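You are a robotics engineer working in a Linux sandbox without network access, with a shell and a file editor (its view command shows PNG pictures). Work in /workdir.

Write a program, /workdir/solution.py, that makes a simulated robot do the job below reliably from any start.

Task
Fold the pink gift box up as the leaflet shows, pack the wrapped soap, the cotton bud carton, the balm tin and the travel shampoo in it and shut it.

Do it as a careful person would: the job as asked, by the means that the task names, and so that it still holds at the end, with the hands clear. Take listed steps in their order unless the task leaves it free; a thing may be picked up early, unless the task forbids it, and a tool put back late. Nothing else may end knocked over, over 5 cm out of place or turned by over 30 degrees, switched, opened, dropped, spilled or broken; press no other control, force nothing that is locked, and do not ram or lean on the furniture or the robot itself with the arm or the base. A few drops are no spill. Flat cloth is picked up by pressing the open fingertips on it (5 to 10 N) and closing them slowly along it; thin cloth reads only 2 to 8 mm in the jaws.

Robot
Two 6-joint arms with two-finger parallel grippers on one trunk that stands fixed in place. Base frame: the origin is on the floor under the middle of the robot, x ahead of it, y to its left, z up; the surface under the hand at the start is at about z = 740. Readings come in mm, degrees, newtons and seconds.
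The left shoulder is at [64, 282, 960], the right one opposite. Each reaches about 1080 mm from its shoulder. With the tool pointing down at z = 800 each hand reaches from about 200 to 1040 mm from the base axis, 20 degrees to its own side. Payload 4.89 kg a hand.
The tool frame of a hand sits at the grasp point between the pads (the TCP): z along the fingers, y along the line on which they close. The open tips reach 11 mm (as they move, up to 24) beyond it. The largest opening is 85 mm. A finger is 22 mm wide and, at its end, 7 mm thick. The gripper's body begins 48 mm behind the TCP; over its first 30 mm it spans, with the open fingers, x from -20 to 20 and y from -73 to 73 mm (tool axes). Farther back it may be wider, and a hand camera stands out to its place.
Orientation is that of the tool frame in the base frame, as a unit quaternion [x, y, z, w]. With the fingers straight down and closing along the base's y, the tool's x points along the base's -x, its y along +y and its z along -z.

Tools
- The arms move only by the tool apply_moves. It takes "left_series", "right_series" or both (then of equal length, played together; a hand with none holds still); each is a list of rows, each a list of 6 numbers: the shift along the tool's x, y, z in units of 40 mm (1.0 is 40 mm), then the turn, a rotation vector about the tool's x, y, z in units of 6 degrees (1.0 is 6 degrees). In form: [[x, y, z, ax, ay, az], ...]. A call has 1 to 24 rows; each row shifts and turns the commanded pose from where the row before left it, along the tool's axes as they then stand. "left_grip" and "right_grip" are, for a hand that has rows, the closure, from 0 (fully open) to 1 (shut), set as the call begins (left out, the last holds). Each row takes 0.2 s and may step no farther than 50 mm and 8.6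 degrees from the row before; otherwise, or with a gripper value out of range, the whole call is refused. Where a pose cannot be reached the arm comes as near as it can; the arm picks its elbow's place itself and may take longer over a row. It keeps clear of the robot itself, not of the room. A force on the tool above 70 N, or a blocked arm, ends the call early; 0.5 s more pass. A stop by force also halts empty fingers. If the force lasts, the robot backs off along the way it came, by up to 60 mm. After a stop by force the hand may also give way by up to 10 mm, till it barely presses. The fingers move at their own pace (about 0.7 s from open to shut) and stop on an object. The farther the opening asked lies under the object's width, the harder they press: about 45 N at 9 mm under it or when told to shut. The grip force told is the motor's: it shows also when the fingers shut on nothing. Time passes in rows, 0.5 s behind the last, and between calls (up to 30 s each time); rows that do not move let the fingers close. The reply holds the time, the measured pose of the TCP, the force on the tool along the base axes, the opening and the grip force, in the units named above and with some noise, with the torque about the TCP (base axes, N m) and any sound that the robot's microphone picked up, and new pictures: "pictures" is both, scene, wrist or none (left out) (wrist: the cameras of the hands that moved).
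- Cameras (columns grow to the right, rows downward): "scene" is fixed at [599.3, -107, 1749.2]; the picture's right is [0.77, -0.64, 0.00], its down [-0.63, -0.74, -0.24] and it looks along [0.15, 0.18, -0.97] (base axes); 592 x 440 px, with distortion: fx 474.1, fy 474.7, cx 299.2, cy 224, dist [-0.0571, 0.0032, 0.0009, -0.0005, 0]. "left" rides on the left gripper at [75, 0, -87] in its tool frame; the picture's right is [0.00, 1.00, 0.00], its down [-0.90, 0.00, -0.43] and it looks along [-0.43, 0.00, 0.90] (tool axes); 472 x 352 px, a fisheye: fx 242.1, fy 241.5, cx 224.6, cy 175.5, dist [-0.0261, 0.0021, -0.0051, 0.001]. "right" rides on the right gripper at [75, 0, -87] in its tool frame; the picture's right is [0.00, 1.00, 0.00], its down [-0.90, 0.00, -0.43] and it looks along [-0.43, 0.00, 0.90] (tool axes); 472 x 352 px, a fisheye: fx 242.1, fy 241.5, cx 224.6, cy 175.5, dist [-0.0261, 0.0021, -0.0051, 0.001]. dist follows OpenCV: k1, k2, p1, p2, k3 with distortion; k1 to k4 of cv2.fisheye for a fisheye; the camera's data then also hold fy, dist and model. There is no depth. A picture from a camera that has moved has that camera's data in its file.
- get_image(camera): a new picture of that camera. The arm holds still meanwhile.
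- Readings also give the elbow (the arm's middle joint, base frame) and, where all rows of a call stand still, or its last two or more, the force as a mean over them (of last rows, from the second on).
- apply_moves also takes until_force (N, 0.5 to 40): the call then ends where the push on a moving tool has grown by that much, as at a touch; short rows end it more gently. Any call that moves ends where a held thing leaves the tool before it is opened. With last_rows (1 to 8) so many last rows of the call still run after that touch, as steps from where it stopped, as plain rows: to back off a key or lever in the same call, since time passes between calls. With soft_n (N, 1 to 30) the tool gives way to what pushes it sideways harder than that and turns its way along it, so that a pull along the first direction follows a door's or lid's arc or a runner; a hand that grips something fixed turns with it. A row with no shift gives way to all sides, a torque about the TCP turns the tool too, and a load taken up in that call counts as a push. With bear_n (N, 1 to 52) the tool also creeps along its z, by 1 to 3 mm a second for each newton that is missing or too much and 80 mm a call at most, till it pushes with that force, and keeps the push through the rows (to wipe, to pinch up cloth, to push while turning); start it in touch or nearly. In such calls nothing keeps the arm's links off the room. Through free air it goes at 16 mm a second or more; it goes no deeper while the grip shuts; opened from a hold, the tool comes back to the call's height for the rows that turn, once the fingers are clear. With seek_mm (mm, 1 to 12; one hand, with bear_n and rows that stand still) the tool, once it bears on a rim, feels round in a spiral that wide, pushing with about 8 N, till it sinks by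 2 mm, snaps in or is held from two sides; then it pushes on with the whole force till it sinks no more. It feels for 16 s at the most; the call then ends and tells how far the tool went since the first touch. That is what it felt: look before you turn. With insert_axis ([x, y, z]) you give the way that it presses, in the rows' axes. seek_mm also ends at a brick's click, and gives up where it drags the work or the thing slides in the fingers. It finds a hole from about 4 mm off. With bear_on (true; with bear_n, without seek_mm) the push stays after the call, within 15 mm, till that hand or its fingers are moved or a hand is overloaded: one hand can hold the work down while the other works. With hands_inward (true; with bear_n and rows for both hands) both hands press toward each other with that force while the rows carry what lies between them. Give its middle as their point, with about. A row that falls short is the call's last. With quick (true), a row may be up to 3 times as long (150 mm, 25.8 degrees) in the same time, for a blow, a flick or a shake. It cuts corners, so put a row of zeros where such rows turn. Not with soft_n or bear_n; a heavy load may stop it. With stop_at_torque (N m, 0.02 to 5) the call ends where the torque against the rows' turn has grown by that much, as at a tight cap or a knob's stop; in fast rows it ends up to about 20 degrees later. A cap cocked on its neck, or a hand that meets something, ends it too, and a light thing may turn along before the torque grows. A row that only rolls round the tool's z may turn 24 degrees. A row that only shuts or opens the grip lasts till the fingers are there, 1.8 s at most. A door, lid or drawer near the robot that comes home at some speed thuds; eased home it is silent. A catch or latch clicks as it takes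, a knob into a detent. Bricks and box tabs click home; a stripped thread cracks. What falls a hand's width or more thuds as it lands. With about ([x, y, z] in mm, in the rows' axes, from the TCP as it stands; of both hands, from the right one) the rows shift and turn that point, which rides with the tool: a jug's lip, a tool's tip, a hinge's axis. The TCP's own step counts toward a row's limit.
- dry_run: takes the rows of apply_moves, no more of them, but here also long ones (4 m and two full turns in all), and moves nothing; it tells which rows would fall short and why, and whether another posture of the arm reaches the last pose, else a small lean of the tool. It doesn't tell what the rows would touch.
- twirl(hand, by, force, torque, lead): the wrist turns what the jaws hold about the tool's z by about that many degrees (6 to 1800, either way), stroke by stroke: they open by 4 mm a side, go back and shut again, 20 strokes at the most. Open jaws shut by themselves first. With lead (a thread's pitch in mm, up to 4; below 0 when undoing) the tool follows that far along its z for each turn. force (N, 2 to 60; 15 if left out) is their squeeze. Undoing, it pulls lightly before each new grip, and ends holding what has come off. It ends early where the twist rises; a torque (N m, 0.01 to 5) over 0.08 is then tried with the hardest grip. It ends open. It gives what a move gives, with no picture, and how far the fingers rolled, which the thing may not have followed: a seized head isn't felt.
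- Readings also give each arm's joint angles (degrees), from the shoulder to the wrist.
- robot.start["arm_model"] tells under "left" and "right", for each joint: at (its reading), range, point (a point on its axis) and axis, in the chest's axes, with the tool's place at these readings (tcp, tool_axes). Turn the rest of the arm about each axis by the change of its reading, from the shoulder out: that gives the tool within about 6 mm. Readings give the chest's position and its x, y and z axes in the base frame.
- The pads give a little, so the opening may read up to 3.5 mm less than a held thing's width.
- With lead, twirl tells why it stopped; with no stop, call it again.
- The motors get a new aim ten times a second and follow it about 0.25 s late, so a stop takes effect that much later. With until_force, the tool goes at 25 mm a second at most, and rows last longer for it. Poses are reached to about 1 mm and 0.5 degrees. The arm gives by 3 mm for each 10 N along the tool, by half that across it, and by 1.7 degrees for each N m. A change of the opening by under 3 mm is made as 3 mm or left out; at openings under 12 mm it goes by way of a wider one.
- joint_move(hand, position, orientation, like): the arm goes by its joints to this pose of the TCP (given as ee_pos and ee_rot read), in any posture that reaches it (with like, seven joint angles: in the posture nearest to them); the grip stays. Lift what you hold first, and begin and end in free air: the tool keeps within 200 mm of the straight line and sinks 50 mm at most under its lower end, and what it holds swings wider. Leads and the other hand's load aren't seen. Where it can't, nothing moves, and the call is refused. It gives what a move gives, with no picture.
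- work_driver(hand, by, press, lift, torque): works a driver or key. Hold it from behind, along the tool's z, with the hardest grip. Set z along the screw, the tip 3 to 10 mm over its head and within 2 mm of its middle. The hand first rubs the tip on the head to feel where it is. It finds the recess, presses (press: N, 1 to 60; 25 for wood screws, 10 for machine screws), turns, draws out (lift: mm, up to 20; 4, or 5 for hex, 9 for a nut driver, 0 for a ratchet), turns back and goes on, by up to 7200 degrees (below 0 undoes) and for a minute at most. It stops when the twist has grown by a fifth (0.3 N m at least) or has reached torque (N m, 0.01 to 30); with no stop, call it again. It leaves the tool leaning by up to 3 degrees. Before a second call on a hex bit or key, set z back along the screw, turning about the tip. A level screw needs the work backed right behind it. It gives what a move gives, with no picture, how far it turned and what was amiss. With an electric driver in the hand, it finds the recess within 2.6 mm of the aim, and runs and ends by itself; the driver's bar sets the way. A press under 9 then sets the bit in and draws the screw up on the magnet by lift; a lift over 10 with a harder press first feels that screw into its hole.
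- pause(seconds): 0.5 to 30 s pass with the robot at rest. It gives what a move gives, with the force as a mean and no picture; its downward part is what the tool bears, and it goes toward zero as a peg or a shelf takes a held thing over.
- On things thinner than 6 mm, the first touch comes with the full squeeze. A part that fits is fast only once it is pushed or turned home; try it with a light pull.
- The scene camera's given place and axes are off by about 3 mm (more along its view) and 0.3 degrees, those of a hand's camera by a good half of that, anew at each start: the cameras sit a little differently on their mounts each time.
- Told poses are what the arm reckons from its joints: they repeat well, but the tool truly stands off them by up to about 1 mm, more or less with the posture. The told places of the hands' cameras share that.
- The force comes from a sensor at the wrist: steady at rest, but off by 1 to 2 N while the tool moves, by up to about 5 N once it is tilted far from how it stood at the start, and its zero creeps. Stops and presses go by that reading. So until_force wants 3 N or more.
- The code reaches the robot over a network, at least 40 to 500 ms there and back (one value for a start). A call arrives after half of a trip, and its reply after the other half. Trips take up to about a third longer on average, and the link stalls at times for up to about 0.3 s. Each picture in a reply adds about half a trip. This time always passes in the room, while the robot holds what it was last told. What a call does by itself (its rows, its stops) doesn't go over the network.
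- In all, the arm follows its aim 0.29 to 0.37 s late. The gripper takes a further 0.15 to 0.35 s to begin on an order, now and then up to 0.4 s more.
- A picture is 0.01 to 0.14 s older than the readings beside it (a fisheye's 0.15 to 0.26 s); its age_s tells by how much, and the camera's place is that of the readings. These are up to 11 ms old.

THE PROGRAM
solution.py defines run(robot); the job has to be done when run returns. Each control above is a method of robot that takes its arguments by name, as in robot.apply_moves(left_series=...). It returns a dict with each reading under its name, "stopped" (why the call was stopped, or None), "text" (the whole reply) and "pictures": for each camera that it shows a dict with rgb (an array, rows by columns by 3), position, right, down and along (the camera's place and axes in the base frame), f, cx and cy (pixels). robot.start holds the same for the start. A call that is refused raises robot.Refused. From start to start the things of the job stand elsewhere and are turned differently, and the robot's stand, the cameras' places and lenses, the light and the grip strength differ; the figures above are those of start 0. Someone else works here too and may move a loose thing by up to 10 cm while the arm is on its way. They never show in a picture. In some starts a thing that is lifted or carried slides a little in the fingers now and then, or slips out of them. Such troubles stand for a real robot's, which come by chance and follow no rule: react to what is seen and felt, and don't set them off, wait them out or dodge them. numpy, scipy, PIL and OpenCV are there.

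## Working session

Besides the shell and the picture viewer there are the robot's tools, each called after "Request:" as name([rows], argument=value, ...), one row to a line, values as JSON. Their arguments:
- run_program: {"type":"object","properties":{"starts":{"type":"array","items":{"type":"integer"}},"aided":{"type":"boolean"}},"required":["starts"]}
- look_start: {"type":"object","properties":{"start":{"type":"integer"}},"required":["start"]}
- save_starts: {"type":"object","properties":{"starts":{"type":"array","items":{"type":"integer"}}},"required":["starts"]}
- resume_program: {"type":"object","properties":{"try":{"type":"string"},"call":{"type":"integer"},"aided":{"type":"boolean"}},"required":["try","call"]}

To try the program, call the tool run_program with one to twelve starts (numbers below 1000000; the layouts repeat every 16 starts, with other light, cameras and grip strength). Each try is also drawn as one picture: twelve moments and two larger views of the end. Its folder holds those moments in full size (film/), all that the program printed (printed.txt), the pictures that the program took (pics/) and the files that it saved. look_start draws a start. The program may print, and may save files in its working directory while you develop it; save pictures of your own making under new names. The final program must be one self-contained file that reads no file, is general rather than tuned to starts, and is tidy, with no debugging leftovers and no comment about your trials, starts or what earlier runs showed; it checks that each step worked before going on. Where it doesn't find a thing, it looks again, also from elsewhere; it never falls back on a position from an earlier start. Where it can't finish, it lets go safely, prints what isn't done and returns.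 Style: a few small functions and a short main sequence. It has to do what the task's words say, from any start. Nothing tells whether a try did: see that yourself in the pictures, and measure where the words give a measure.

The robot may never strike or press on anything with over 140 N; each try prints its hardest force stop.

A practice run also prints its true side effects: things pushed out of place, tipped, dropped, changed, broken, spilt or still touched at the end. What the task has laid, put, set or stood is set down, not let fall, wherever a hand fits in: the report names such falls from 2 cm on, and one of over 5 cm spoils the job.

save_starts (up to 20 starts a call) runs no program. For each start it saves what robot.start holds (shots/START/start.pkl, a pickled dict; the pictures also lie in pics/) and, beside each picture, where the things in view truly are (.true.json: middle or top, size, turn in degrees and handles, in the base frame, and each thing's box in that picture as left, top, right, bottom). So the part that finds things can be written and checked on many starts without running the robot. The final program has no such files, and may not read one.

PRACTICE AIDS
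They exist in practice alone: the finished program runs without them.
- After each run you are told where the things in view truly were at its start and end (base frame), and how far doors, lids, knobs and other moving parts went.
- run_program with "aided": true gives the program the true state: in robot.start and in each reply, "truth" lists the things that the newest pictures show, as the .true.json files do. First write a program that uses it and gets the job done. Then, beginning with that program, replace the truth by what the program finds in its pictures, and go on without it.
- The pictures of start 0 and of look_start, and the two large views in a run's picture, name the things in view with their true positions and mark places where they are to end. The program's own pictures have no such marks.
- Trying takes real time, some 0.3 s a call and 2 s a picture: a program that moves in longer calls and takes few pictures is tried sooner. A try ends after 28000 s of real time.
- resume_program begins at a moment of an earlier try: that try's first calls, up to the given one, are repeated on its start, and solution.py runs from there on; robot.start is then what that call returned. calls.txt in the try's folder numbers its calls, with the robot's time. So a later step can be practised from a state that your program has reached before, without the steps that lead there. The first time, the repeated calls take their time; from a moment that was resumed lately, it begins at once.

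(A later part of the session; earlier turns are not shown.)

```bash
cd /workdir && cat mk.sh && wc -l src/*.py && cat src/d_job.py
```

```text
#!/bin/sh
# mk.sh [experiment file | final]
cd /workdir
if [ "$1" = final ]; then cat src/a_base.py src/b_see.py src/c_fold.py src/d_job.py > solution.py
else cat src/a_base.py src/b_see.py src/c_fold.py src/d_job.py src/dev.py $1 > solution.py; fi
python3 -m py_compile solution.py && wc -l solution.py
  270 src/a_base.py
  175 src/b_see.py
  302 src/c_fold.py
  370 src/d_job.py
  121 src/dev.py
 1238 total
# ---------------------------------------------------------------- moving things

BLANK_MIDDLE = 57  # Y of the flat blank's middle
BITE = 6           # height of the fingertips above a gift's underside
CARRY = 30         # height of a carried gift above the table
OVER_WALL = 65     # and as it crosses the tray's side
FLOOR = 2 * HALF_CARD
ARM_AXIS = vec(60, 420)
ARM_REACH = 895    # from the arm's axis, with the fingers straight down


def posed_by_middle(x, y, yaw):
    return Frame(*vec(x, y) - BLANK_MIDDLE * cs(yaw + 90), yaw)


def route(box, station):
    """Places of the box on its way to the station: it is drawn clear of the leaflet before it turns."""
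    swing = wrap(station.yaw - box.yaw)
    x, y = station.world((0, BLANK_MIDDLE, 0))[:2]
    pivot = (x, y) if abs(swing) < 45 else (x + 35, 0)
    keys = [(*box.world((0, BLANK_MIDDLE, 0))[:2], box.yaw), (*pivot, box.yaw), (*pivot, box.yaw + swing),
            (x, y, box.yaw + swing)]
    legs = [np.linspace(a, b, 1 + int(np.linalg.norm(np.subtract(a, b) * (1, 1, 4)) / 20 + 1))[1:]
            for a, b in zip(keys, keys[1:])]
    return [posed_by_middle(*key) for key in np.vstack(legs)]


def draggers(box, station):
    """Where and how both hands press on the box, and the box's azimuth on which the left one stands."""
    if box.angles['side', 1] > 45:
        return {HAND_AT[s]: (vec(48 * s, 0, 0), hand(outward(s), 20)) for s in (1, -1)}, 0
    swing = wrap(station.yaw - box.yaw)
    azimuth = round((90 - box.yaw - 10 * np.sign(swing)) / 90) * 90 % 360
    points = {0: (104, 0), 90: (0, 200), 180: (-104, 0), 270: (0, -105)}
    return {HAND_AT[s]: (vec(*points[(azimuth + outward(s)) % 360], 0), hand(azimuth + 90)) for s in (1, -1)}, azimuth


def drag(arms, box, station):
    """Two fingertips draw the box along its route, as far as the hands can turn. Returns its place."""
    fingers, azimuth = draggers(box, station)

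    def at(place, z):
        return {h: place.tip(point + UP * z, attitude) for h, (point, attitude) in fingers.items()}

    arms.go(at(box, CLEAR), opening=0)
    seen = refind_box(arms.look(*HANDS), box)[1]
    if np.linalg.norm(seen.xy - box.xy) > 12 or abs(wrap(seen.yaw - box.yaw)) > 4:
        return seen
    arms.go(at(box, 12))
    arms.go(at(box, 1 - 1.5 * (box.angles['side', 1] < 45)), mm=3)
    way = list(takewhile(lambda place: abs(wrap(place.yaw + azimuth - 90)) < 57, route(box, station)))
    arms.go({h: [at(place, 1 - 1.5 * (box.angles['side', 1] < 45))[h] for place in way] for h in HANDS}, mm=25)
    return Box(*way[-1].xy, way[-1].yaw, box.angles)


def room(box, station, points):
    """How far points lie from what the box sweeps on its route and the hands need at the station."""
    def outside(place, half, front):
        x, y, _ = place.local(np.column_stack([points, np.zeros(len(points))])).T
        return np.hypot(np.maximum(abs(x) - half, 0), np.maximum(abs(y - (280 - front) / 2) - (280 + front) / 2, 0))

    return np.min([outside(station, 165, 195)] + [outside(place, 127, 166) for place in route(box, station)], axis=0)


def stand_by(s):
    return WORLD.tip(vec(600, 300 * s, 220), hand(180 - 60 * s))


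def stretch(place, s):
    """By how much a place lies beyond the reach of the hand of side s, and in which azimuth."""
    x, y = place.xy - ARM_AXIS * (1, s)
    return np.hypot(x, y) - ARM_REACH, np.degrees(np.arctan2(y, x))


def slide(arms, name, place, s, attitude, goal):
    """A fingertip presses lightly on a gift and slides it to a goal."""
    h = HAND_AT[s]
    arms.go({h: WORLD.tip(vec(*place.xy, 100), attitude), HAND_AT[-s]: stand_by(-s)}, opening=0)
    place = find_gift(arms.look(h), name, place.xy) or place
    arms.go({h: WORLD.tip(vec(*place.xy, 65), attitude)})
    if not arms.go({h: WORLD.tip(vec(*place.xy, 12), attitude)}, mm=2, until_force=4):
        raise Interrupted(f'the {name} is no longer where it was')
    start = raised(arms.aim[h], -2)
    arms.go({h: [start, (start[0] + (*goal - place.xy, 0), start[1])]}, mm=8)
    arms.rise(h, height=150)


def gripping(name, place, s, height):
    """The pose of the hand of side s across a gift whose underside is at this height."""
    gift, easy = GIFTS[name], 180 - 30 * s
    camera = easy + wrap(place.yaw - easy, 180) if gift.length > gift.width else 180
    return WORLD.tip(vec(*place.xy, height + BITE), hand(camera), gift.width)


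def grasp(arms, name, place, s, floor=0):
    """Lowers the fingers on both sides of a gift, grips it gently and lifts it."""
    h, width = HAND_AT[s], GIFTS[name].width
    if arms.go({h: gripping(name, place, s, floor)}, mm=5, until_force=6):
        raise Interrupted(f'a finger met something beside the {name}')
    arms.go({h: arms.aim[h]}, opening=width - 3.5)
    if not arms.grips(h) or abs(arms.opening(h) - width) > 6:
        arms.go({h: arms.aim[h]}, opening=width + 14)
        raise Interrupted(f'the {name} is not in the fingers')
    arms.carrying = h
    arms.go({h: raised(arms.aim[h], CARRY)}, mm=15)


def pick_up(arms, name, place, s):
    """Closes in on a gift by sight and takes it from the table."""
    h = HAND_AT[s]
    arms.go({h: gripping(name, place, s, 150), HAND_AT[-s]: stand_by(-s)}, opening=85)
    for height in (90, 30, 30, 30):
        arms.go({h: gripping(name, place, s, height)})
        aimed, place = place, find_gift(arms.look(h), name, place.xy)
        miss = np.inf if place is None else np.linalg.norm(place.xy - aimed.xy)
        if miss > (150 if height > 30 else 25):
            raise Interrupted(f'the {name} is no longer where it was')
        if height == 30 and miss < 6:
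            break
    arms.go({h: [gripping(name, place, s, 20)] * 3}, opening=GIFTS[name].width + 20)
    grasp(arms, name, place, s)


def set_down(arms, name, h, pose):
    """Lowers the gift till it rests, at about this pose, and lets go of it."""
    arms.go({h: raised(pose, -5)}, mm=3, until_force=3.5)
    arms.carrying = None
    arms.go({h: [arms.aim[h]] * 2}, opening=GIFTS[name].width + 5)
    arms.go({h: raised(arms.aim[h], 22)}, mm=11)


def packing(name, s):
    return hand(GIFTS[name].lengthwise or outward(s))


def push_back(arms, box, name, s):
    """The back of a shut finger pushes a gift that lies across the tray to its home."""
    h, gift = HAND_AT[s], GIFTS[name]
    start, end, clear = (box.tip(vec(gift.home[0], y - gift.width / 2 - 13.5, 9), packing(name, s))
                         for y in (gift.drop[1] - 6, gift.home[1], gift.home[1] - 5))
    arms.go({h: [raised(start, 24)] * 3}, opening=0)
    if not arms.go({h: start}, mm=5, until_force=6):
        arms.go({h: [end, clear]}, mm=6)


def gate(box, name, s, height):
    """The pose in which a gift is held beside the tray."""
    return box.tip(vec(200 * s, -60, height + BITE), packing(name, s), GIFTS[name].width)


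def stow(arms, box, name, s, offset=0):
    """Lowers the held gift where the fingers have room, slides it home and sets it down."""
    h, gift = HAND_AT[s], GIFTS[name]
    pushed = gift.home[1] - gift.drop[1] > 20

    def above(xy, z):
        return box.tip(vec(*xy, FLOOR + BITE + z) - offset, packing(name, s), gift.width)

    arms.go({h: above(gift.drop, OVER_WALL - FLOOR)}, mm=25)
    touched = arms.go({h: above(gift.drop, 7)}, mm=5, until_force=4)
    height = arms.aim[h][0][2] - above(gift.drop, 0)[0][2] + 4 * touched
    if height > 28:
        way_out = [above(gift.drop, OVER_WALL - FLOOR), gate(box, name, s, OVER_WALL), gate(box, name, s, 10)]
        arms.go({h: way_out}, mm=25)
        set_down(arms, name, h, gate(box, name, s, 0))
        raise Interrupted(f'the {name} met something on its way in')
    rest = gift.drop if pushed else gift.home
    arms.go({h: [above(gift.drop, height), above(rest, height)]}, mm=8)
    set_down(arms, name, h, above(rest, 0))
    if pushed:
        push_back(arms, box, name, s)


def put_in(arms, box, name, s):
    """Sees how the gift sits in the fingers, lifts it over the tray's side and stows it."""
    h, (position, axes) = HAND_AT[s], gate(box, name, s, CARRY)
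    arms.go({h: (position, axes)}, mm=30)
    seen = find_gift(arms.look(h), name, position[:2], 70, CARRY)
    arms.go({h: gate(box, name, s, OVER_WALL)}, mm=25)
    stow(arms, box, name, s, (seen.origin - position) @ axes[:, 0] * packing(name, s)[:, 0] if seen else 0)


def put_right(arms, box, name, place, s):
    """Takes up a gift that lies out of its place in the tray and stows it anew."""
    h = HAND_AT[s]
    arms.go({h: gripping(name, place, s, 150), HAND_AT[-s]: stand_by(-s)}, opening=GIFTS[name].width + 14)
    arms.go({h: gripping(name, place, s, OVER_WALL)})
    grasp(arms, name, place, s, FLOOR)
    stow(arms, box, name, s)


# ---------------------------------------------------------------- the job

LOOKOUTS = ((500, 280, 15), (700, 280, 0), (600, 150, 0), (560, 360, 10))


class Bench:
    """Keeps track of the box, its station and the gifts that are still to be packed."""

    def __init__(self, arms):
        self.arms = arms
        self.box = self.search('pink gift box', find_blank, 2)
        self.gifts = {name: find_gift(self.views, name) for name in GIFTS}
        edge = find_table_edge(self.views) or self.search("table's edge", find_table_edge)
        self.station = Frame(edge + 205, np.interp(edge, (295, 345, 420), (90, 60, 0)), 90)
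        for name in GIFTS:
            self.gifts[name] = self.gifts[name] or self.search_gift(name)

    def search(self, what, find, least=1):
        """Looks from one lookout after another till something is found."""
        arms, self.views = self.arms, []
        arms.rise(*HANDS, height=260)
        for count, (x, y, lean) in enumerate(LOOKOUTS, 1):
            arms.go({HAND_AT[s]: WORLD.tip(vec(x, y * s, 290), hand(180, lean, 0)) for s in (1, -1)}, opening=85)
            if arms.mount['left'] is CAMERA_MOUNT:
                arms.mount = {h: true_mount(view, arms.pose(h)) for h, view in zip(HANDS, arms.look(*HANDS))}
            self.views += arms.look(*HANDS) + [View(arms.picture('scene'))]
            found = count >= least and find(self.views)
            if found:
                return found
        raise Unfinished(f'the {what} was not found')

    def search_gift(self, name):
        return self.search(name, lambda views: find_gift(views, name))

    def watch(self, angles=()):
        """Looks at the box from both sides; its creases may by now have these angles."""
        arms, before, angles = self.arms, self.box, dict(angles)
        arms.rise(*HANDS, height=190)
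        place = Frame(*before.xy, 90)
        arms.go({HAND_AT[s]: place.tip(vec(130 * s, 50, 190), hand(outward(s), 20)) for s in (1, -1)}, opening=0)
        views = arms.look(*HANDS)
        guesses = [Box(*before.xy, before.yaw, {**before.angles, **angles})] + [before] * bool(angles)
        self.box = min((refind_box(views, guess, list(angles)) for guess in guesses), key=lambda fit: fit[0])[1]
        self.views = views + [View(arms.picture('scene'))]
        self.gifts = {name: find_gift(self.views, name) or place for name, place in self.gifts.items()}

    def side_of(self, place):
        return 1 if place.xy[1] > self.station.xy[1] else -1

    def in_the_way(self, name):
        place = self.gifts[name]
        within_reach = stretch(place, self.side_of(place))[0] <= 0
        return within_reach and room(self.box, self.station, [place.xy])[0] < GIFTS[name].length / 2 + 12

    def parking(self, name):
        """The nearest free spot for a gift that is in the way."""
        x = self.station.xy[0] - 205
        spots = np.array([(x + dx, y) for dx in range(80, 361, 20) for y in range(-360, 361, 20)], float)
        others = [np.linalg.norm(spots - place.xy, axis=1) for other, place in self.gifts.items() if other != name]
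        lack = np.maximum(65 - room(self.box, self.station, spots), 110 - np.min(others + [110 + 0 * spots[:, 0]], axis=0))
        return spots[np.argmin(np.linalg.norm(spots - self.gifts[name].xy, axis=1) + 30 * np.maximum(lack, 0))]

    def park(self, name):
        arms, spot = self.arms, self.parking(name)
        place = self.gifts[name]
        s = self.side_of(Frame(*(spot + place.xy) / 2, 0))
        h = HAND_AT[s]
        if self.box.angles['side', 1] > 45:
            return slide(arms, name, place, s, hand(90 * s), spot)
        pick_up(arms, name, place, s)
        position, axes = arms.aim[h]
        there = vec(*spot, position[2] - CARRY), axes
        arms.go({h: [raised(there, CARRY), raised(there, 12)]}, mm=25)
        self.gifts[name] = Frame(*spot, place.yaw)
        set_down(arms, name, h, there)

    def attempt(self, action, *args):
        """Runs an action; a move that is interrupted leaves the next look to tell what to do."""
        try:
            return action(*args)
        except Interrupted as reason:
            print('Looking again:', reason)
            self.arms.let_go()

    def make_ready(self):
        """Moves gifts out of the way and the box, as long as it is empty, to its station."""
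        for _ in range(14):
            near = [name for name in self.gifts if self.in_the_way(name)]
            off = np.abs([*self.box.xy - self.station.xy, wrap(self.box.yaw - 90)])
            allowed = (22, 40, 8) if self.box.angles['side', 1] > 45 else (6, 20, 3)
            if near:
                self.attempt(self.park, near[0])
            elif len(self.gifts) == len(GIFTS) and np.any(off > allowed):
                self.box = self.attempt(drag, self.arms, self.box, self.station) or self.box
            else:
                return
            self.watch()
        raise Unfinished('the box could not be brought to the edge of the table')

    def fold(self, what, action, args, goal):
        """Does a step till its creases are seen to be bent far enough."""
        for _ in range(3):
            self.make_ready()
            self.attempt(action, self.arms, self.box, *args)
            self.watch({name: angle for name, (angle, _) in goal.items()})
            if all(self.box.angles[name] >= least for name, (_, least) in goal.items()):
                return
        raise Unfinished(f'{what} did not work')

    def in_tray(self, name):
        place = find_gift(self.views, name, self.box.xy, base=FLOOR)
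        return place if place and np.all(np.abs(self.box.local(place.origin)[:2]) < (80, 69)) else None

    def fetch(self, name):
        place = self.gifts[name]
        s = self.side_of(place)
        beyond, azimuth = stretch(place, s)
        if beyond > 0:
            nearer = place.xy - (beyond + 40) * cs(azimuth)
            slide(self.arms, name, place, s, hand(180 - 90 * s, 40, azimuth + 180), nearer)
            place = Frame(*nearer, place.yaw)
        pick_up(self.arms, name, place, s)
        put_in(self.arms, self.box, name, s)

    def pack(self, name):
        for _ in range(5):
            self.make_ready()
            self.attempt(self.fetch, name)
            del self.gifts[name]
            self.watch()
            place = self.in_tray(name)
            if place and np.linalg.norm(self.box.local(place.origin)[:2] - GIFTS[name].home) > 12:
                self.attempt(put_right, self.arms, self.box, name, place, self.side_of(place))
                self.watch()
            if self.in_tray(name):
                return
            self.gifts[name] = find_gift(self.views, name) or self.search_gift(name)
        raise Unfinished(f'packing the {name} did not work')

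    def close(self):
        """Shuts the box till its lid is seen to lie level, with the flap inside."""
        for _ in range(4):
            self.make_ready()
            self.attempt(shut, self.arms, self.box)
            self.watch({'back': 88, 'lid': 86, 'flap': 85})
            if self.box.ajar() < 1 and self.box.angles['flap'] > 45:
                return
        raise Unfinished('shutting the lid did not work')


# Each step with the creases that it bends: the angle that each should keep and the least that will do.
FOLDS = (
    *[('raising a side', fold_side, [s], {('side', s): (90, 75)}) for s in (1, -1)],
    *[('turning the ears in', fold_ears, [s], {('back ear', s): (90, 60), ('front ear', s): (90, 60)})
      for s in (-1, 1)],
    ('raising the front wall', raise_front, [], {'front': (45, 25), 'rim': (10, -90), 'inner': (5, -90)}),
    ('rolling the front wall over', roll_front, [], {'front': (90, 80), 'rim': (90, 60), 'inner': (90, 60)}),
    ('raising the back wall', raise_back, [], {'back': (40, 22)}),
    ('folding the flap', fold_flap, [], {'flap': (45, 25), 'back': (6, -90)}),
    *[('folding a wing', fold_wing, [s], {('wing', s): (93, 78), 'back': (8, -90)}) for s in (-1, 1)],
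    ('raising the lid', raise_back, [], {'back': (45, 28)}),
)


def run(robot):
    arms = Arms(robot)
    try:
        bench = Bench(arms)
        for step in FOLDS:
            bench.fold(*step)
        for name in GIFTS:
            bench.pack(name)
        bench.close()
        print('The box is folded, packed and shut.')
    except (Unfinished, robot.Refused) as reason:
        print('Not done:', reason)
        with suppress(Unfinished, robot.Refused):
            arms.let_go()
            arms.rise(*HANDS, height=220)
```

```bash
cd /workdir && cat x9.py && cat src/dev.py && cat S.sh TR.sh
```

```text
def experiment(robot):
    b = resumed(robot, 448, (659, 1, 91), {**TRAY, 'front': 50, 'rim': 50, 'inner': 30})
    b.watch({'front': 90, 'rim': 90, 'inner': 90})
    b.fold(*FOLDS[5])
    home = b.station
    b.station = Frame(home.xy[0] + 50, -60, 90); b.make_ready()
    b.station = home; b.make_ready()
    b.fold(*FOLDS[6])


# ======== dev
import pickle, time, traceback
np.set_printoptions(precision=1, suppress=True, linewidth=200)
LOG = open('log.txt', 'w'); TR = {}; N = [0, 0]
TRACE = open('trace.txt', 'w'); TRACE_FRAME = [WORLD]
def log(*a): print(*a, file=LOG, flush=True)
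SHORT = {'right lid wing':('wing',1),'left lid wing':('wing',-1),'right back ear':('back ear',1),'left back ear':('back ear',-1),'right front ear':('front ear',1),'left front ear':('front ear',-1),'right side':('side',1),'left side':('side',-1),'lid':'lid','back wall':'back','lid flap':'flap','front wall':'front','wall top':'rim','inner wall':'inner'}
def nm(k): return k if isinstance(k, str) else ''.join(w[0] for w in k[0].split()) + '+-'[k[1] < 0]
class Spy:
    def __init__(s, robot): s.robot = robot; s.start = robot.start; s.Refused = robot.Refused; s.t = 0
    def __getattr__(s, name):
        def call(**kw):
            r = getattr(s.robot, name)(**kw); N[0] += 1; s.t = r.get('time_s', s.t)
            for t in r.get('truth', []) or []: TR[t['name']] = t
            extra = [l for l in r['text'].split('\n') if name != 'get_image' and not l.startswith(('time_s', 'left_', 'right_', 'chest', 'left joints', 'right joints', 'taken', 'head pan')) and 'changed by as much' not in l and 'stops so far' not in l and l.strip()]
            if extra: log(f'   [{N[0]}] note:', ' / '.join(extra)[:260])
            if name != 'get_image':
                st = [f for f in traceback.extract_stack() if f.name not in ('call', 'go', 'g', '_attempt')][-2:]
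                def hand_(h):
                    R = Rotation.from_quat(r[h + '_ee_rot']).as_matrix(); w = r[h + '_gripper_width']; F = TRACE_FRAME[0]
                    return f"{h[0].upper()}{F.local(np.array(r[h + '_ee_pos']) + R[:, 2] * reach(w))} F{np.array(r[h + '_contact_force']) @ F.axes} w{w:.1f} g{r[h + '_grasp_force']:.0f}"
                print(N[0], f'{s.t:.1f}', '>'.join(f'{f.name}:{f.lineno}' for f in st), *map(hand_, HANDS), 'STOP' * bool(r['stopped']), file=TRACE, flush=True)
            if 'pink gift box' in TR: TRACE_FRAME[0] = Frame(*TR['pink gift box']['centre'][:2], TR['pink gift box']['yaw'])
            F = max(np.linalg.norm(r.get(h + '_contact_force', 0)) for h in HANDS)
            if F > 56: log(f'   [{N[0]}] force {F:.0f}', [f.name for f in traceback.extract_stack()[-5:-1]])
            return r
        return call
def true_angles(): return {k: TR['pink gift box ' + n]['now'] for n, k in SHORT.items() if 'pink gift box ' + n in TR}
def gift_err(name, p):
    t = TR.get(name)
    return p and t and vec(*p.xy - t['centre'][:2], wrap(p.yaw - t['yaw'] - 90 * (name[0] == 't'), 180) * (name[0] != 'b'))
LAST = {}
def report(b, tag, keys=()):
    t = TR.get('pink gift box'); A = true_angles(); x = b.box
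    ch = {k: v for k, v in A.items() if abs(v - LAST.get(k, 0)) > 2.5 or k in keys}; LAST.update(ch)
    log(f'[{N[0]}] t={b.arms.robot.t:.0f} {tag} off{vec(*x.xy - b.station.xy, wrap(x.yaw - 90))}', t and f"err{vec(*x.xy - t['centre'][:2], wrap(x.yaw - t['yaw']))}" + (f" tilt{t['tilt']}" if t['tilt'] else ''),
        *[f'{nm(k)}={x.angles[k]:.0f}/{ch.get(k, np.nan):.0f}' for k in {**dict.fromkeys(keys), **ch}])
    pickle.dump(dict(pics=[v.camera for v in b.views], truth=dict(TR), box=(*x.xy, x.yaw, x.angles), keys=list(keys)), open(f'w{N[0]:03}.pkl', 'wb'))
def wrap_method(cls, name, after=None, before=None):
    f = getattr(cls, name)
    def g(self, *a, **k):
        if before: before(self, *a)
        r = f(self, *a, **k)
        if after: after(self, r, *a)
        return r
    setattr(cls, name, g)
wrap_method(Bench, 'watch', lambda b, r, ang=(): report(b, 'watch', dict(ang)))
def _init(b, r, arms):
    log('mount', *[m - CAMERA_MOUNT for m in arms.mount.values()], 'station', b.station.xy, *[gift_err(n, p) for n, p in b.gifts.items()]); report(b, 'survey')
wrap_method(Bench, '__init__', _init)
def _attempt(self, action, *args):
    log(f'[{N[0]}] >', action.__name__, *[a for a in args if isinstance(a, (str, int))])
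    try: return action(*args)
    except Interrupted as reason:
        log(f'[{N[0]}] INTERRUPTED', str(reason)[:200], [f.name + ':' + str(f.lineno) for f in traceback.extract_tb(reason.__traceback__)][1:]); print('Looking again:', reason); self.arms.let_go()
Bench.attempt = _attempt
_find = find_gift
def find_gift(views, name, near=None, radius=150, base=0):
    p = _find(views, name, near, radius, base)
    if near is not None:
        t = TR.get(name); log(f'   [{N[0]}] see {name[:6]} base{base:.0f}', gift_err(name, p), t and (t['centre'][2], t['tilt']))
        pickle.dump(dict(pics=[v.camera for v in views], truth=dict(TR), args=(name, near, radius, base)), open(f'g{N[0]:03}.pkl', 'wb'))
    return p
def inside(b):
    t = TR.get('pink gift box')
    if t:
        F = Frame(*t['centre'][:2], t['yaw'])
        log('   inside', *[f"{n[:4]}{vec(*F.local(np.array(TR[n]['centre'])), wrap(TR[n]['yaw'] - t['yaw'], 180), TR[n]['tilt']).round().astype(int)}" for n in GIFTS if n in TR and n not in b.gifts])
wrap_method(Bench, 'pack', lambda b, r, n: inside(b))
def resumed(robot, edge, box, angles, gifts=tuple(GIFTS)):
    arms = Arms(Spy(robot)); b = Bench.__new__(Bench); b.arms = arms
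    b.station = Frame(edge + 205, np.interp(edge, (295, 345, 420), (90, 60, 0)), 90); b.box = Box(*box, angles)
    b.gifts = {}; b.search('x', lambda v: 1, 1); b.gifts = {n: find_gift(b.views, n) for n in gifts}; b.watch(); return b
TRAY = {**{(n, s): 90 for n in ('side', 'back ear', 'front ear') for s in (1, -1)}, 'front': 90, 'rim': 90, 'inner': 90}
OPEN = {**TRAY, 'back': 45, 'flap': 45, ('wing', 1): 93, ('wing', -1): 93}
_run = run
def run(robot):
    t0 = time.time()
    try: experiment(robot)
    except Exception: log(traceback.format_exc()[-900:])
    log(f'real {time.time() - t0:.0f}s')
def experiment(robot): _run(Spy(robot))
def T(arms, tag, box=None, h='left', cam=None, keys=('front', 'rim', 'inner')):
    p = arms.picture(cam or h); A = true_angles(); t = TR.get('pink gift box'); F = Frame(*t['centre'][:2], t['yaw'])
    P, R = arms.pose(h); tip = F.local(P + R[:, 2] * reach(arms.opening(h)))
    log(f'[{N[0]}] {tag}', f'w{arms.opening(h):.1f} g{arms.reply[h + "_grasp_force"]:.0f} tip{tip} F{arms.force(h) @ F.axes}', *[f'{nm(k)}={A.get(k, np.nan):.0f}' for k in keys], vec(*t['centre'], t['yaw'], t['tilt']))
    cv2.imwrite(f'T{N[0]:03}.png', p['rgb'][..., ::-1])
def dry(arms, ways):
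    n = max(map(len, ways.values())); steps = [{h: w[min(i, len(w) - 1)] for h, w in ways.items()} for i in range(n)]
    r = arms.robot.robot.dry_run(**{h + '_series': arms.rows(h, steps) for h in ways})
    return r['text'].replace('\n', ' / ')
class DryArms(Arms):
    def __init__(s, real): s.real = real; s.aim = dict(real.aim); s.keys = []; s.mount = real.mount
    def pose(s, h): return s.aim[h]
    def opening(s, h): return 10
    def pause(s, t): pass
    def go(s, ways, mm=40, opening=None, **o):
        ways = {h: [w] if isinstance(w, tuple) else w for h, w in ways.items()}; n = max(map(len, ways.values()))
        tag = [f'{f.name}:{f.lineno}' for f in traceback.extract_stack()[-3:-1]][-1]
        for i in range(n):
            s.aim = {**s.aim, **{h: w[min(i, len(w) - 1)] for h, w in ways.items()}}
            last = s.keys[-1][1] if s.keys else None
            if not last or i == n - 1 or i % 3 == 0 or max(np.linalg.norm(last[h][0] - s.aim[h][0]) for h in HANDS) > 50:
                if not last or max(np.linalg.norm(last[h][0] - s.aim[h][0]) + 100 * np.abs(last[h][1] - s.aim[h][1]).max() for h in HANDS) > 14: s.keys.append((f'{tag}.{i}', s.aim))
        return 'until_force' in o
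def watch_pose(a, box):
    a.rise(*HANDS, height=190); place = Frame(*box.xy, 90)
    a.go({HAND_AT[s]: place.tip(vec(130 * s, 50, 190), hand(outward(s), 20)) for s in (1, -1)})
def dry_step(arms, box, action, *args):
    import re
    a = DryArms(arms); watch_pose(a, box); a.keys = a.keys[-1:]; action(a, box, *args); watch_pose(a, box); out = []
    for i in range(0, len(a.keys), 20):
        part = a.keys[:1] * (i > 0) + a.keys[max(0, i - 1):i + 20]
        try: t = dry(arms, {h: [k[1][h] for k in part] for h in HANDS})
        except Exception as e: t = 'REFUSED ' + str(e)[:80]
        if 'every row' not in t:
            for m in re.finditer(r'(left|right) hand would fall short: row ([\d, ]+) \((.*?)\)', t): out.append(f"{m[1]} {[part[int(k) - 1][0] for k in m[2].split(',')][:4]} {m[3][:90]}")
            if not out: out.append(t[:200])
    return out
#!/bin/sh
# summary of a run: steps, anomalies, worst errors
n=${1:-$(ls runs | tail -1 | cut -c1-3)}
for d in runs/${n}*; do python3 - $d <<'PY'
import sys,re
d=sys.argv[1]; L=open(d+'/log.txt').read().split('\n'); sq=lambda t: re.sub(r'\s+',' ',t).replace('[ ','[').replace(' ]',']').replace('. ',' ').strip()
steps=[]; odd=[]; worst=[0,0,0]; inside=''; ang=[]
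for l in L:
    m=re.match(r'\[(\d+)\] > (\w+) ?(.*)',l)
    if m: steps.append((m[2].replace('fold_','').replace('raise_','')+(m[3].split()[-1][:4] if m[3] else ''), m[1])); continue
    m=re.search(r'err\[(.*?)\](.*)',l)
    if m:
        e=[abs(float(x)) for x in m[1].split()]; worst=[max(a,b) for a,b in zip(worst,e)] if 'watch' in l else worst
        if steps and steps[-1][0] not in('drag',): ang+=[f'{k}{b}' for k,a,b in re.findall(r'(\S+)=(-?\d+)/(-?\d+)',m[2]) if a!='0' and k in('s+','s-','front','flap','w+','w-','lid')]
        continue
    if 'inside' in l: inside=sq(l); continue
    m=re.search(r'see (.*?) base(\d+) (None|\[.*?\]) (.*)',l)
    if m:
        if m[3]=='None' or max(abs(float(x)) for x in m[3][1:-1].split()[:2])>(11 if 'trav' in l else 7) or (m[4]!='None' and int(re.search(r', (\d+)\)',m[4])[1])>4): odd.append(sq(l))
        continue
    if l.strip() and 'click, click' not in l and not l.startswith(('mount','real')) and 'left the tool' not in l or 'INTERR' in l: odd.append(sq(l)[:230])
print('==',d[5:],sq(L[0]).split('station')[-1].split(']')[0]+']','err',worst,L[-2]); print(' '.join(f'{a}@{b}' for a,b in steps)); print(' '.join(ang)); print(inside); print('\n'.join(odd[:14])) if odd else 0
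print(open(d+'/printed.txt').read().strip().split('\n')[-1][:150])
PY
done
#!/bin/sh
# TR.sh run_dir from to
awk -v a=$2 -v b=$3 '$1>=a && $1<=b' runs/$1/trace.txt | sed -E 's/\[ +/[/g; s/ +\]/]/g; s/  +/ /g; s/\. /. /g'
```

```bash
cd /workdir && cat src/a_base.py src/b_see.py
```

```text
"""Folds the pink gift box as the leaflet shows, packs the four gifts in it and shuts it.

Units are mm, degrees and newtons. The box frame has its origin on the table under the middle of
the base panel, Y toward the lid and Z up; side +1 lies at +X. The box is worked at a station by
the table's near edge with its lid toward the robot, so that a finger can get under the lid.
Card springs back, so each crease is bent past the angle that it is to keep.
"""
import re
from collections import namedtuple
from contextlib import suppress
from itertools import product, takewhile

import cv2
import numpy as np
from scipy.optimize import minimize
from scipy.spatial.transform import Rotation

TABLE = 740
HANDS = ('left', 'right')
HAND_AT = {1: 'left', -1: 'right'}
UP = np.array([0., 0., 1.])
CAMERA_MOUNT = np.array([75., 0., -87.])
CLEAR = 125       # fingertip height for moves over the open tray
HALF_CARD = 1.45  # half the card's thickness
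HALF_FINGER = 11  # half a finger's width


class Unfinished(Exception):
    """The job cannot be carried on."""


class Interrupted(Unfinished):
    """A move did not end as planned; the step may be tried again."""


# ---------------------------------------------------------------- geometry

def vec(*values):
    return np.array(values, float)


def cs(angle):
    return vec(np.cos(np.radians(angle)), np.sin(np.radians(angle)))


def wrap(angle, period=360):
    return (angle + period / 2) % period - period / 2


def turn(axis, angle):
    return cv2.Rodrigues(np.radians(angle) * np.asarray(axis, float))[0]


def hand(camera, lean=0, toward=None):
    """Fingers down, the camera at this azimuth, the wrist leaning toward an azimuth."""
    toward = camera if toward is None else toward
    return turn([*cs(toward + 90), 0], lean) @ turn(UP, camera) @ np.diag([1., -1., -1.])


def reach(opening):
    """How far the fingertips stand beyond the tool's centre point."""
    return np.interp(opening, (0, 17, 43, 64, 85), (23.8, 24.3, 22.1, 18.2, 10.9))


def over(pose, height):
    """The same pose with shut fingertips at this height above the table."""
    return vec(*pose[0][:2], TABLE + reach(0) + height), pose[1]


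def raised(pose, by):
    return pose[0] + UP * by, pose[1]


class Frame:
    """A place on the table, turned about the vertical."""

    def __init__(self, x, y, yaw):
        self.xy, self.yaw = vec(x, y), yaw
        self.origin, self.axes = vec(x, y, TABLE), turn(UP, yaw)

    def world(self, points):
        return self.origin + np.asarray(points, float) @ self.axes.T

    def local(self, points):
        return (points - self.origin) @ self.axes

    def tip(self, point, attitude, opening=0):
        """The tool pose that puts the middle of the fingertips at a point of this frame."""
        return self.world(point - attitude[:, 2] * reach(opening)), self.axes @ attitude


WORLD = Frame(0, 0, 0)


def panel(parent, pivot, crease, outline):
    corners = np.array(outline, float)
    rim = np.linspace(corners, np.roll(corners, -1, 0), 3, endpoint=False, axis=1).reshape(-1, 2)
    faces = [np.column_stack([rim, np.full(len(rim), z)]) for z in (0, 2 * HALF_CARD)]
    return parent, vec(*pivot, HALF_CARD), vec(*crease, 0), np.array(faces)


def strip(half, near, far):
    return [(-half, near), (half, near), (half, far), (-half, far)]


def side_panels(s):
    def mirror(*outline):
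        return [(s * x, y) for x, y in outline]

    def ear(e, end):
        return panel(('side', s), (0, 66 * e), (e, 0), mirror(
            (83.5, 66 * e), (124.5, 66 * e), (124.5, (end - 20) * e), (113.5, end * e), (83.5, end * e)))

    return {
        ('side', s): panel('base', (81.5 * s, 0), (0, -s),
                           mirror((81.5, -66), (126.5, -66), (126.5, 66), (81.5, 66))),
        ('back ear', s): ear(1, 118.5),
        ('front ear', s): ear(-1, 123.5),
        ('wing', s): panel('lid', (77 * s, 0), (0, -s),
                           mirror((77, 120), (88, 124), (100, 137), (113.3, 161), (113.3, 221), (77, 235))),
    }


PANELS = {
    'base': panel(None, (0, 0), (1, 0), strip(81.5, -69.2, 69.1)),
    'front': panel('base', (0, -69.2), (-1, 0), strip(81.5, -69.2, -114.2)),
    'rim': panel('front', (0, -114.2), (-1, 0), strip(78, -114.2, -121.1)),
    'inner': panel('rim', (0, -121.1), (-1, 0), strip(78, -121.1, -164.5)),
    'back': panel('base', (0, 69.1), (1, 0), strip(81.5, 69.1, 114.1)),
    'lid': panel('back', (0, 114.1), (1, 0), strip(77, 114.1, 242.1)),
    'flap': panel('lid', (0, 242.1), (1, 0), [(71.5, 242.1), (60, 279), (-60, 279), (-71.5, 242.1)]),
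    **side_panels(1), **side_panels(-1),
}


class Box(Frame):
    """The box's place and the angles of its creases."""

    def __init__(self, x, y, yaw, angles=None):
        super().__init__(x, y, yaw)
        self.angles = {**dict.fromkeys(PANELS, 0), **(angles or {})}

    def ajar(self):
        return 180 - self.angles['back'] - self.angles['lid']

    def faces(self):
        """The outlines of both faces of every panel, in the robot's frame."""
        placed, outlines = {None: (self.axes, self.origin)}, []
        for name, (parent, pivot, crease, faces) in PANELS.items():
            axes, origin = placed[parent]
            bent = axes @ turn(crease, self.angles[name])
            placed[name] = bent, origin + (axes - bent) @ pivot
            outlines.extend(faces @ bent.T + placed[name][1])
        return outlines


# ---------------------------------------------------------------- arms

class Arms:
    """Leads the hands through tool poses (position, axes) given in the robot's frame."""

    def __init__(self, robot):
        self.robot, self.reply = robot, robot.start
        self.aim = {h: self.pose(h) for h in HANDS}
        self.mount = dict.fromkeys(HANDS, CAMERA_MOUNT)
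        self.carrying = None

    def pose(self, h):
        return np.array(self.reply[h + '_ee_pos']), Rotation.from_quat(self.reply[h + '_ee_rot']).as_matrix()

    def force(self, h):
        return np.array(self.reply[h + '_contact_force'])

    def opening(self, h):
        return self.reply[h + '_gripper_width']

    def grips(self, h):
        return self.reply[h + '_grasp_force'] > 2

    def pause(self, seconds):
        self.reply = self.robot.pause(seconds=seconds)

    def cut(self, ways, mm):
        """Cuts the hands' ways, side by side, into steps that are short enough for a row."""
        at, steps = self.aim, []
        for i in range(max(map(len, ways.values()))):
            to = {h: way[min(i, len(way) - 1)] for h, way in ways.items()}
            shift = {h: to[h][0] - at[h][0] for h in ways}
            spin = {h: Rotation.from_matrix(at[h][1].T @ to[h][1]).as_rotvec(degrees=True) for h in ways}
            size = max(max(np.linalg.norm(shift[h]) / mm, np.linalg.norm(spin[h]) / 7) for h in ways)
            count = max(1, int(np.ceil(size - 1e-6)))
            steps += [{h: (at[h][0] + shift[h] * k / count, at[h][1] @ turn(spin[h], k / count)) for h in ways}
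                      for k in range(1, count + 1)]
            at = to
        return steps

    def rows(self, h, steps):
        poses = [self.aim[h]] + [step[h] for step in steps]
        return [[*map(float, axes.T @ (q - p) / 40),
                 *map(float, Rotation.from_matrix(axes.T @ later).as_rotvec(degrees=True) / 6)]
                for (p, axes), (q, later) in zip(poses, poses[1:])]

    def go(self, ways, mm=40, opening=None, **options):
        """Moves each hand through its pose or list of poses. Tells whether a touch ended the move."""
        ways = {h: [way] if isinstance(way, tuple) else way for h, way in ways.items()}
        if opening is not None:
            options.update({h + '_grip': float(1 - opening / 85) for h in ways})
        steps = self.cut(ways, mm)
        for first in range(0, len(steps), 24):
            part = steps[first:first + 24]
            self.reply = self.robot.apply_moves(**{h + '_series': self.rows(h, part) for h in ways}, **options)
            self.aim = {**self.aim, **part[-1]}
            stop = self.reply['stopped']
            if not stop and all(np.linalg.norm(self.pose(h)[0] - self.aim[h][0]) < 25 for h in ways):
                continue
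            self.aim.update({h: self.pose(h) for h in ways})
            lost = re.search(r'row (\d+).*left the tool', stop or '')
            if lost and not self.carrying:
                rest = steps[first + int(lost[1]) - 1:]
                return self.go({h: [step[h] for step in rest] for h in ways}, mm, **options)
            if stop and 'as was asked' in stop:
                return True
            raise Interrupted(stop or 'a hand could not reach its place')
        return False

    def rise(self, *hands, height=CLEAR):
        """Lifts hands straight up, as far as each can, into free air, where they stand exactly at their aim."""
        try:
            self.go({h: over(self.aim[h], height) for h in hands})
        except Interrupted:
            for h in hands:
                with suppress(Interrupted):
                    self.go({h: over(self.aim[h], height)})
        for h in hands:
            if np.linalg.norm(self.pose(h)[0] - self.aim[h][0]) > 1.8:
                self.aim[h] = self.pose(h)

    def touch(self, h, pose):
        """Feels downward for what lies at about this pose."""
        self.go({h: raised(pose, min(55, self.aim[h][0][2] - pose[0][2]))})
        if self.go({h: raised(pose, 6)}, mm=5, until_force=12):
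            raise Interrupted('a finger met something on its way down')
        if not self.go({h: raised(pose, -10)}, mm=1.5, until_force=4):
            raise Interrupted('a finger found nothing to press on')

    def hold(self, h, pose, force):
        """Presses down at this pose and keeps pressing while the other hand works."""
        self.touch(h, pose)
        self.go({h: [raised(self.aim[h], -force / 3.5)] * 4}, mm=5, bear_n=force, bear_on=True,
                insert_axis=(self.aim[h][1].T @ -UP).tolist())

    def let_go(self):
        """Sets down a gift that is still carried and frees fingers that still pinch the card."""
        for h in HANDS:
            if self.grips(h) and self.opening(h) > 5:
                if self.carrying == h:
                    self.go({h: over(self.aim[h], 0)}, mm=5, until_force=4)
                self.go({h: self.aim[h]}, opening=min(85, self.opening(h) + 10))
        self.carrying = None

    def look(self, *hands):
        """Views from the cameras of these hands, once they are at rest."""
        self.pause(.5)
        return [View({**self.picture(h), 'position': self.pose(h)[0] + self.pose(h)[1] @ self.mount[h]})
                for h in hands]

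    def picture(self, camera):
        return self.robot.get_image(camera=camera)['pictures'][camera]


# ---------------------------------------------------------------- seeing

# hue, tint: the range of hues and the least strength of its colour. coloured: the length of the
# coloured part, which the shampoo's cap may lengthen at either end. drop, home: where it is lowered into the tray and where it is set down.
Gift = namedtuple('Gift', 'length width height coloured hue tint lengthwise drop home')
GIFTS = {
    'wrapped soap': Gift(62, 40, 19, 62, (130, 190), .12, 90, (30, 10), (37, 24)),
    'cotton bud carton': Gift(76, 38, 18, 76, (252, 290), .15, 0, (-27, 12), (-27, 36)),
    'balm tin': Gift(41, 41, 18, 41, (48, 71), .35, 90, (5, -28), (37, -31.5)),
    'travel shampoo': Gift(84, 34, 19, 56, (73, 95), .35, 0, (-32, -20), (-21, -19)),
}


class View:
    """A picture whose redness, yellowness and lightness are measured against the table's."""

    def __init__(self, picture):
        self.camera = picture
        smooth = cv2.GaussianBlur(picture['rgb'].astype(np.float32), (0, 0), .7)
        r, g, b = np.log(smooth + 4).transpose(2, 0, 1)
        self.colour = np.dstack([r - g, (r + g) / 2 - b, (r + g + b) / 3])
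        ground = self.from_above(0, np.arange(450, 950, 10), np.arange(-480, 480, 10)).reshape(-1, 3)
        ground = ground[ground[:, 2] > np.nanpercentile(ground[:, 2], 80) - .5]
        self.colour -= np.median(ground[ground[:, 0] < np.percentile(ground[:, 0], 25) + .1], axis=0)
        pink = pinkness(self.colour) * np.clip(self.colour[..., 2] + 1.3, .25, 1)
        self.pink = cv2.resize(pink, None, fx=2, fy=2)

    def project(self, points):
        c = self.camera
        x, y, z = ((points - np.array(c['position'])) @ np.array(c[k]) for k in ('right', 'down', 'along'))
        k = c.get('dist', np.zeros(5))
        if c.get('model') == 'fisheye':
            r = np.hypot(x, y) + 1e-9
            t = np.minimum(np.arctan2(r, z), 1.5)
            scale = t * np.polyval([*k[3::-1], 1], t * t) / r
            u, v = x * scale, y * scale
        else:
            x, y = (np.clip(a / np.maximum(z, 1), -1.6, 1.6) for a in (x, y))
            r2 = x * x + y * y
            scale = np.polyval([k[4], k[1], k[0], 1], r2)
            u = x * scale + 2 * k[2] * x * y + k[3] * (r2 + 2 * x * x)
            v = y * scale + 2 * k[3] * x * y + k[2] * (r2 + 2 * y * y)
        return np.stack([c['cx'] + c['f'] * u, c['cy'] + c.get('fy', c['f']) * v], -1)

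    def from_above(self, height, xs, ys):
        """The colours on a level grid: rows by y, columns by x, nan outside the picture."""
        grid = np.dstack(np.broadcast_arrays(xs[None], ys[:, None], TABLE + height))
        return cv2.remap(self.colour, self.project(grid).astype(np.float32), None, cv2.INTER_LINEAR,
                         borderValue=(np.nan,) * 3)

    def cover(self, outlines):
        """How much more pink than other colour lies within these outlines."""
        mask = np.zeros(self.pink.shape, np.uint8)
        pixels = np.round((self.project(np.vstack(outlines)) * 2 + .5) * 16).astype(np.int32)
        for polygon in np.split(pixels, np.cumsum([len(o) for o in outlines])[:-1]):
            cv2.fillPoly(mask, [polygon], 1, shift=4)
        return cv2.mean(self.pink, mask)[0] * cv2.countNonZero(mask)


def pinkness(colour):
    """From -1 for any other colour to 1 for the card's."""
    return np.clip((colour[..., 0] - np.maximum(colour[..., 1], .14)) / .1, -1, 1)


def true_mount(view, pose):
    """Where a hand's camera really sits, from where it sees the corners of the open fingertips."""
    def dark_run(x, y):
        points = np.dstack(np.broadcast_arrays(x, y, reach(85))) @ pose[1].T + pose[0]
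        light = cv2.remap(view.colour[..., 2], view.project(points).astype(np.float32), None, cv2.INTER_LINEAR)
        rise = np.maximum(np.diff(np.exp(light).mean(axis=1)), 1e-6)
        return np.average(run[1:, 0] - .125, weights=rise ** 3)

    run = np.arange(0, 16, .25)[:, None]
    x = np.mean([dark_run(run, s * np.arange(46, 50)) for s in (1, -1)])
    one, other = (50 - dark_run(x - np.arange(4, 8), s * (50 - run)) for s in (1, -1))
    seen, real = vec(x, (one - other) / 2, reach(85)), vec(9.3, 0, reach(85))
    mount = real - (seen - CAMERA_MOUNT) * 84.8 / (one + other)
    return mount if np.linalg.norm(mount - CAMERA_MOUNT) < 10 else CAMERA_MOUNT


def covered(views, box):
    outlines = box.faces()
    return sum(view.cover(outlines) for view in views)


def fit_box(views, guess, creases=(), stride=16):
    """Moves the box, and bends these creases, till its outline covers the pink best."""
    def model(values):
        return Box(values[0], values[1], values[2] / 3, {**guess.angles, **dict(zip(creases, values[3:]))})

    def misfit(values):
        return 2 * np.abs(values - start)[3:].sum() - covered(views, model(values))

    values = start = vec(*guess.xy, guess.yaw * 3, *(guess.angles[name] for name in creases))
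    for size in (stride, 4):
        simplex = values + size * np.eye(len(start) + 1, len(start), -1)
        best = minimize(misfit, values, method='Nelder-Mead',
                        options={'initial_simplex': simplex, 'xatol': size / 16, 'fatol': np.inf})
        values = best.x
    return best.fun, model(values)


def refind_box(views, guess, creases=()):
    """Fits the box from the best of the places to which it may have been moved."""
    places = product(*(middle + np.arange(-105, 106, 35) for middle in guess.xy), guess.yaw + vec(-25, 0, 25))
    best = max((Box(*place, guess.angles) for place in places), key=lambda box: covered(views, box))
    return fit_box(views, best, creases)


def find_blank(views):
    """The flat blank, wherever it lies and however it is turned."""
    xs, ys = np.arange(100, 1200, 5), np.arange(-600, 600, 5)
    pink = np.any([pinkness(view.from_above(3, xs, ys)) > 0 for view in views], axis=0)
    depth = cv2.distanceTransform(pink.astype(np.uint8), cv2.DIST_L2, 3) * 5
    if depth.max() < 60:
        return None
    rows, columns = np.nonzero(depth > 45)
    middle = vec(xs[columns].mean(), ys[rows].mean())
    guesses = [Box(*middle - 50 * cs(yaw + 90), yaw) for yaw in range(0, 360, 15)]
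    guesses.sort(key=lambda box: -covered(views, box))
    return min((fit_box(views, box) for box in guesses[:4]), key=lambda fit: fit[0])[1]


def find_table_edge(views):
    """The x at which the dark floor gives way to the table."""
    xs, ys = np.arange(150, 620.), np.arange(-400, 400, 4)
    length = 0
    for view in views:
        colour = view.from_above(0, xs, ys)
        near, far = colour[:, :-8], colour[:, 8:]
        step = far[..., 2] - near[..., 2]
        length += 4 * np.where((step > .3) & (far[..., 2] > -.6) & (far[..., 0] < .14), step, 0).sum(axis=0)
    return xs[4:-4][length > .7 * length.max()].mean() if length.max() > 80 else None


def gift_outlines(view, gift, xs, ys, base):
    """Outlines on the grid of the patches that have this gift's colour and could be its footprint."""
    def patches(height):
        colour = view.from_above(height, xs, ys)
        hue = np.degrees(np.arctan2(colour[..., 1], colour[..., 0])) % 360
        strong = np.hypot(colour[..., 0], colour[..., 1]) > gift.tint * np.exp(np.maximum(-.9 - colour[..., 2], 0))
        mask = (strong & (hue > gift.hue[0]) & (hue < gift.hue[1])).astype(np.uint8)
        mask = cv2.morphologyEx(mask, cv2.MORPH_CLOSE, np.ones((7, 7)))
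        for contour in cv2.findContours(mask, cv2.RETR_EXTERNAL, cv2.CHAIN_APPROX_SIMPLE)[0]:
            cv2.fillConvexPoly(mask, cv2.convexHull(contour), 1)
        return mask

    mask = patches(base + gift.height)
    if gift.length > gift.width:
        mask &= patches(base)
    return cv2.findContours(mask, cv2.RETR_EXTERNAL, cv2.CHAIN_APPROX_SIMPLE)[0]


def sightings(view, gift, xs, ys, base):
    """Places where the view shows this gift, each with a measure of doubt."""
    cell = xs[1] - xs[0]
    for contour in gift_outlines(view, gift, xs, ys, base):
        (column, row), sides, yaw = cv2.minAreaRect(contour)
        width, length = (np.sort(sides) + 1) * cell
        wrong = np.hypot(length - gift.coloured, width - gift.width)
        if wrong < 16:
            place = Frame(xs[0] + column * cell, ys[0] + row * cell, yaw + 90 * (sides[0] < sides[1]))
            yield wrong + np.linalg.norm(place.origin - view.camera['position']) / 40, place


def find_gift(views, name, near=None, radius=150, base=0):
    """The gift's place, sought near a point or else on the whole table, or None."""
    if near is None:
        xs, ys = np.arange(250, 1150, 2), np.arange(-580, 580, 2)
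    else:
        xs, ys = (middle + np.arange(-radius, radius) for middle in near)
    found = [s for view in views for s in sightings(view, GIFTS[name], xs, ys, base)]
    return min(found, key=lambda s: s[0])[1] if found else None
```

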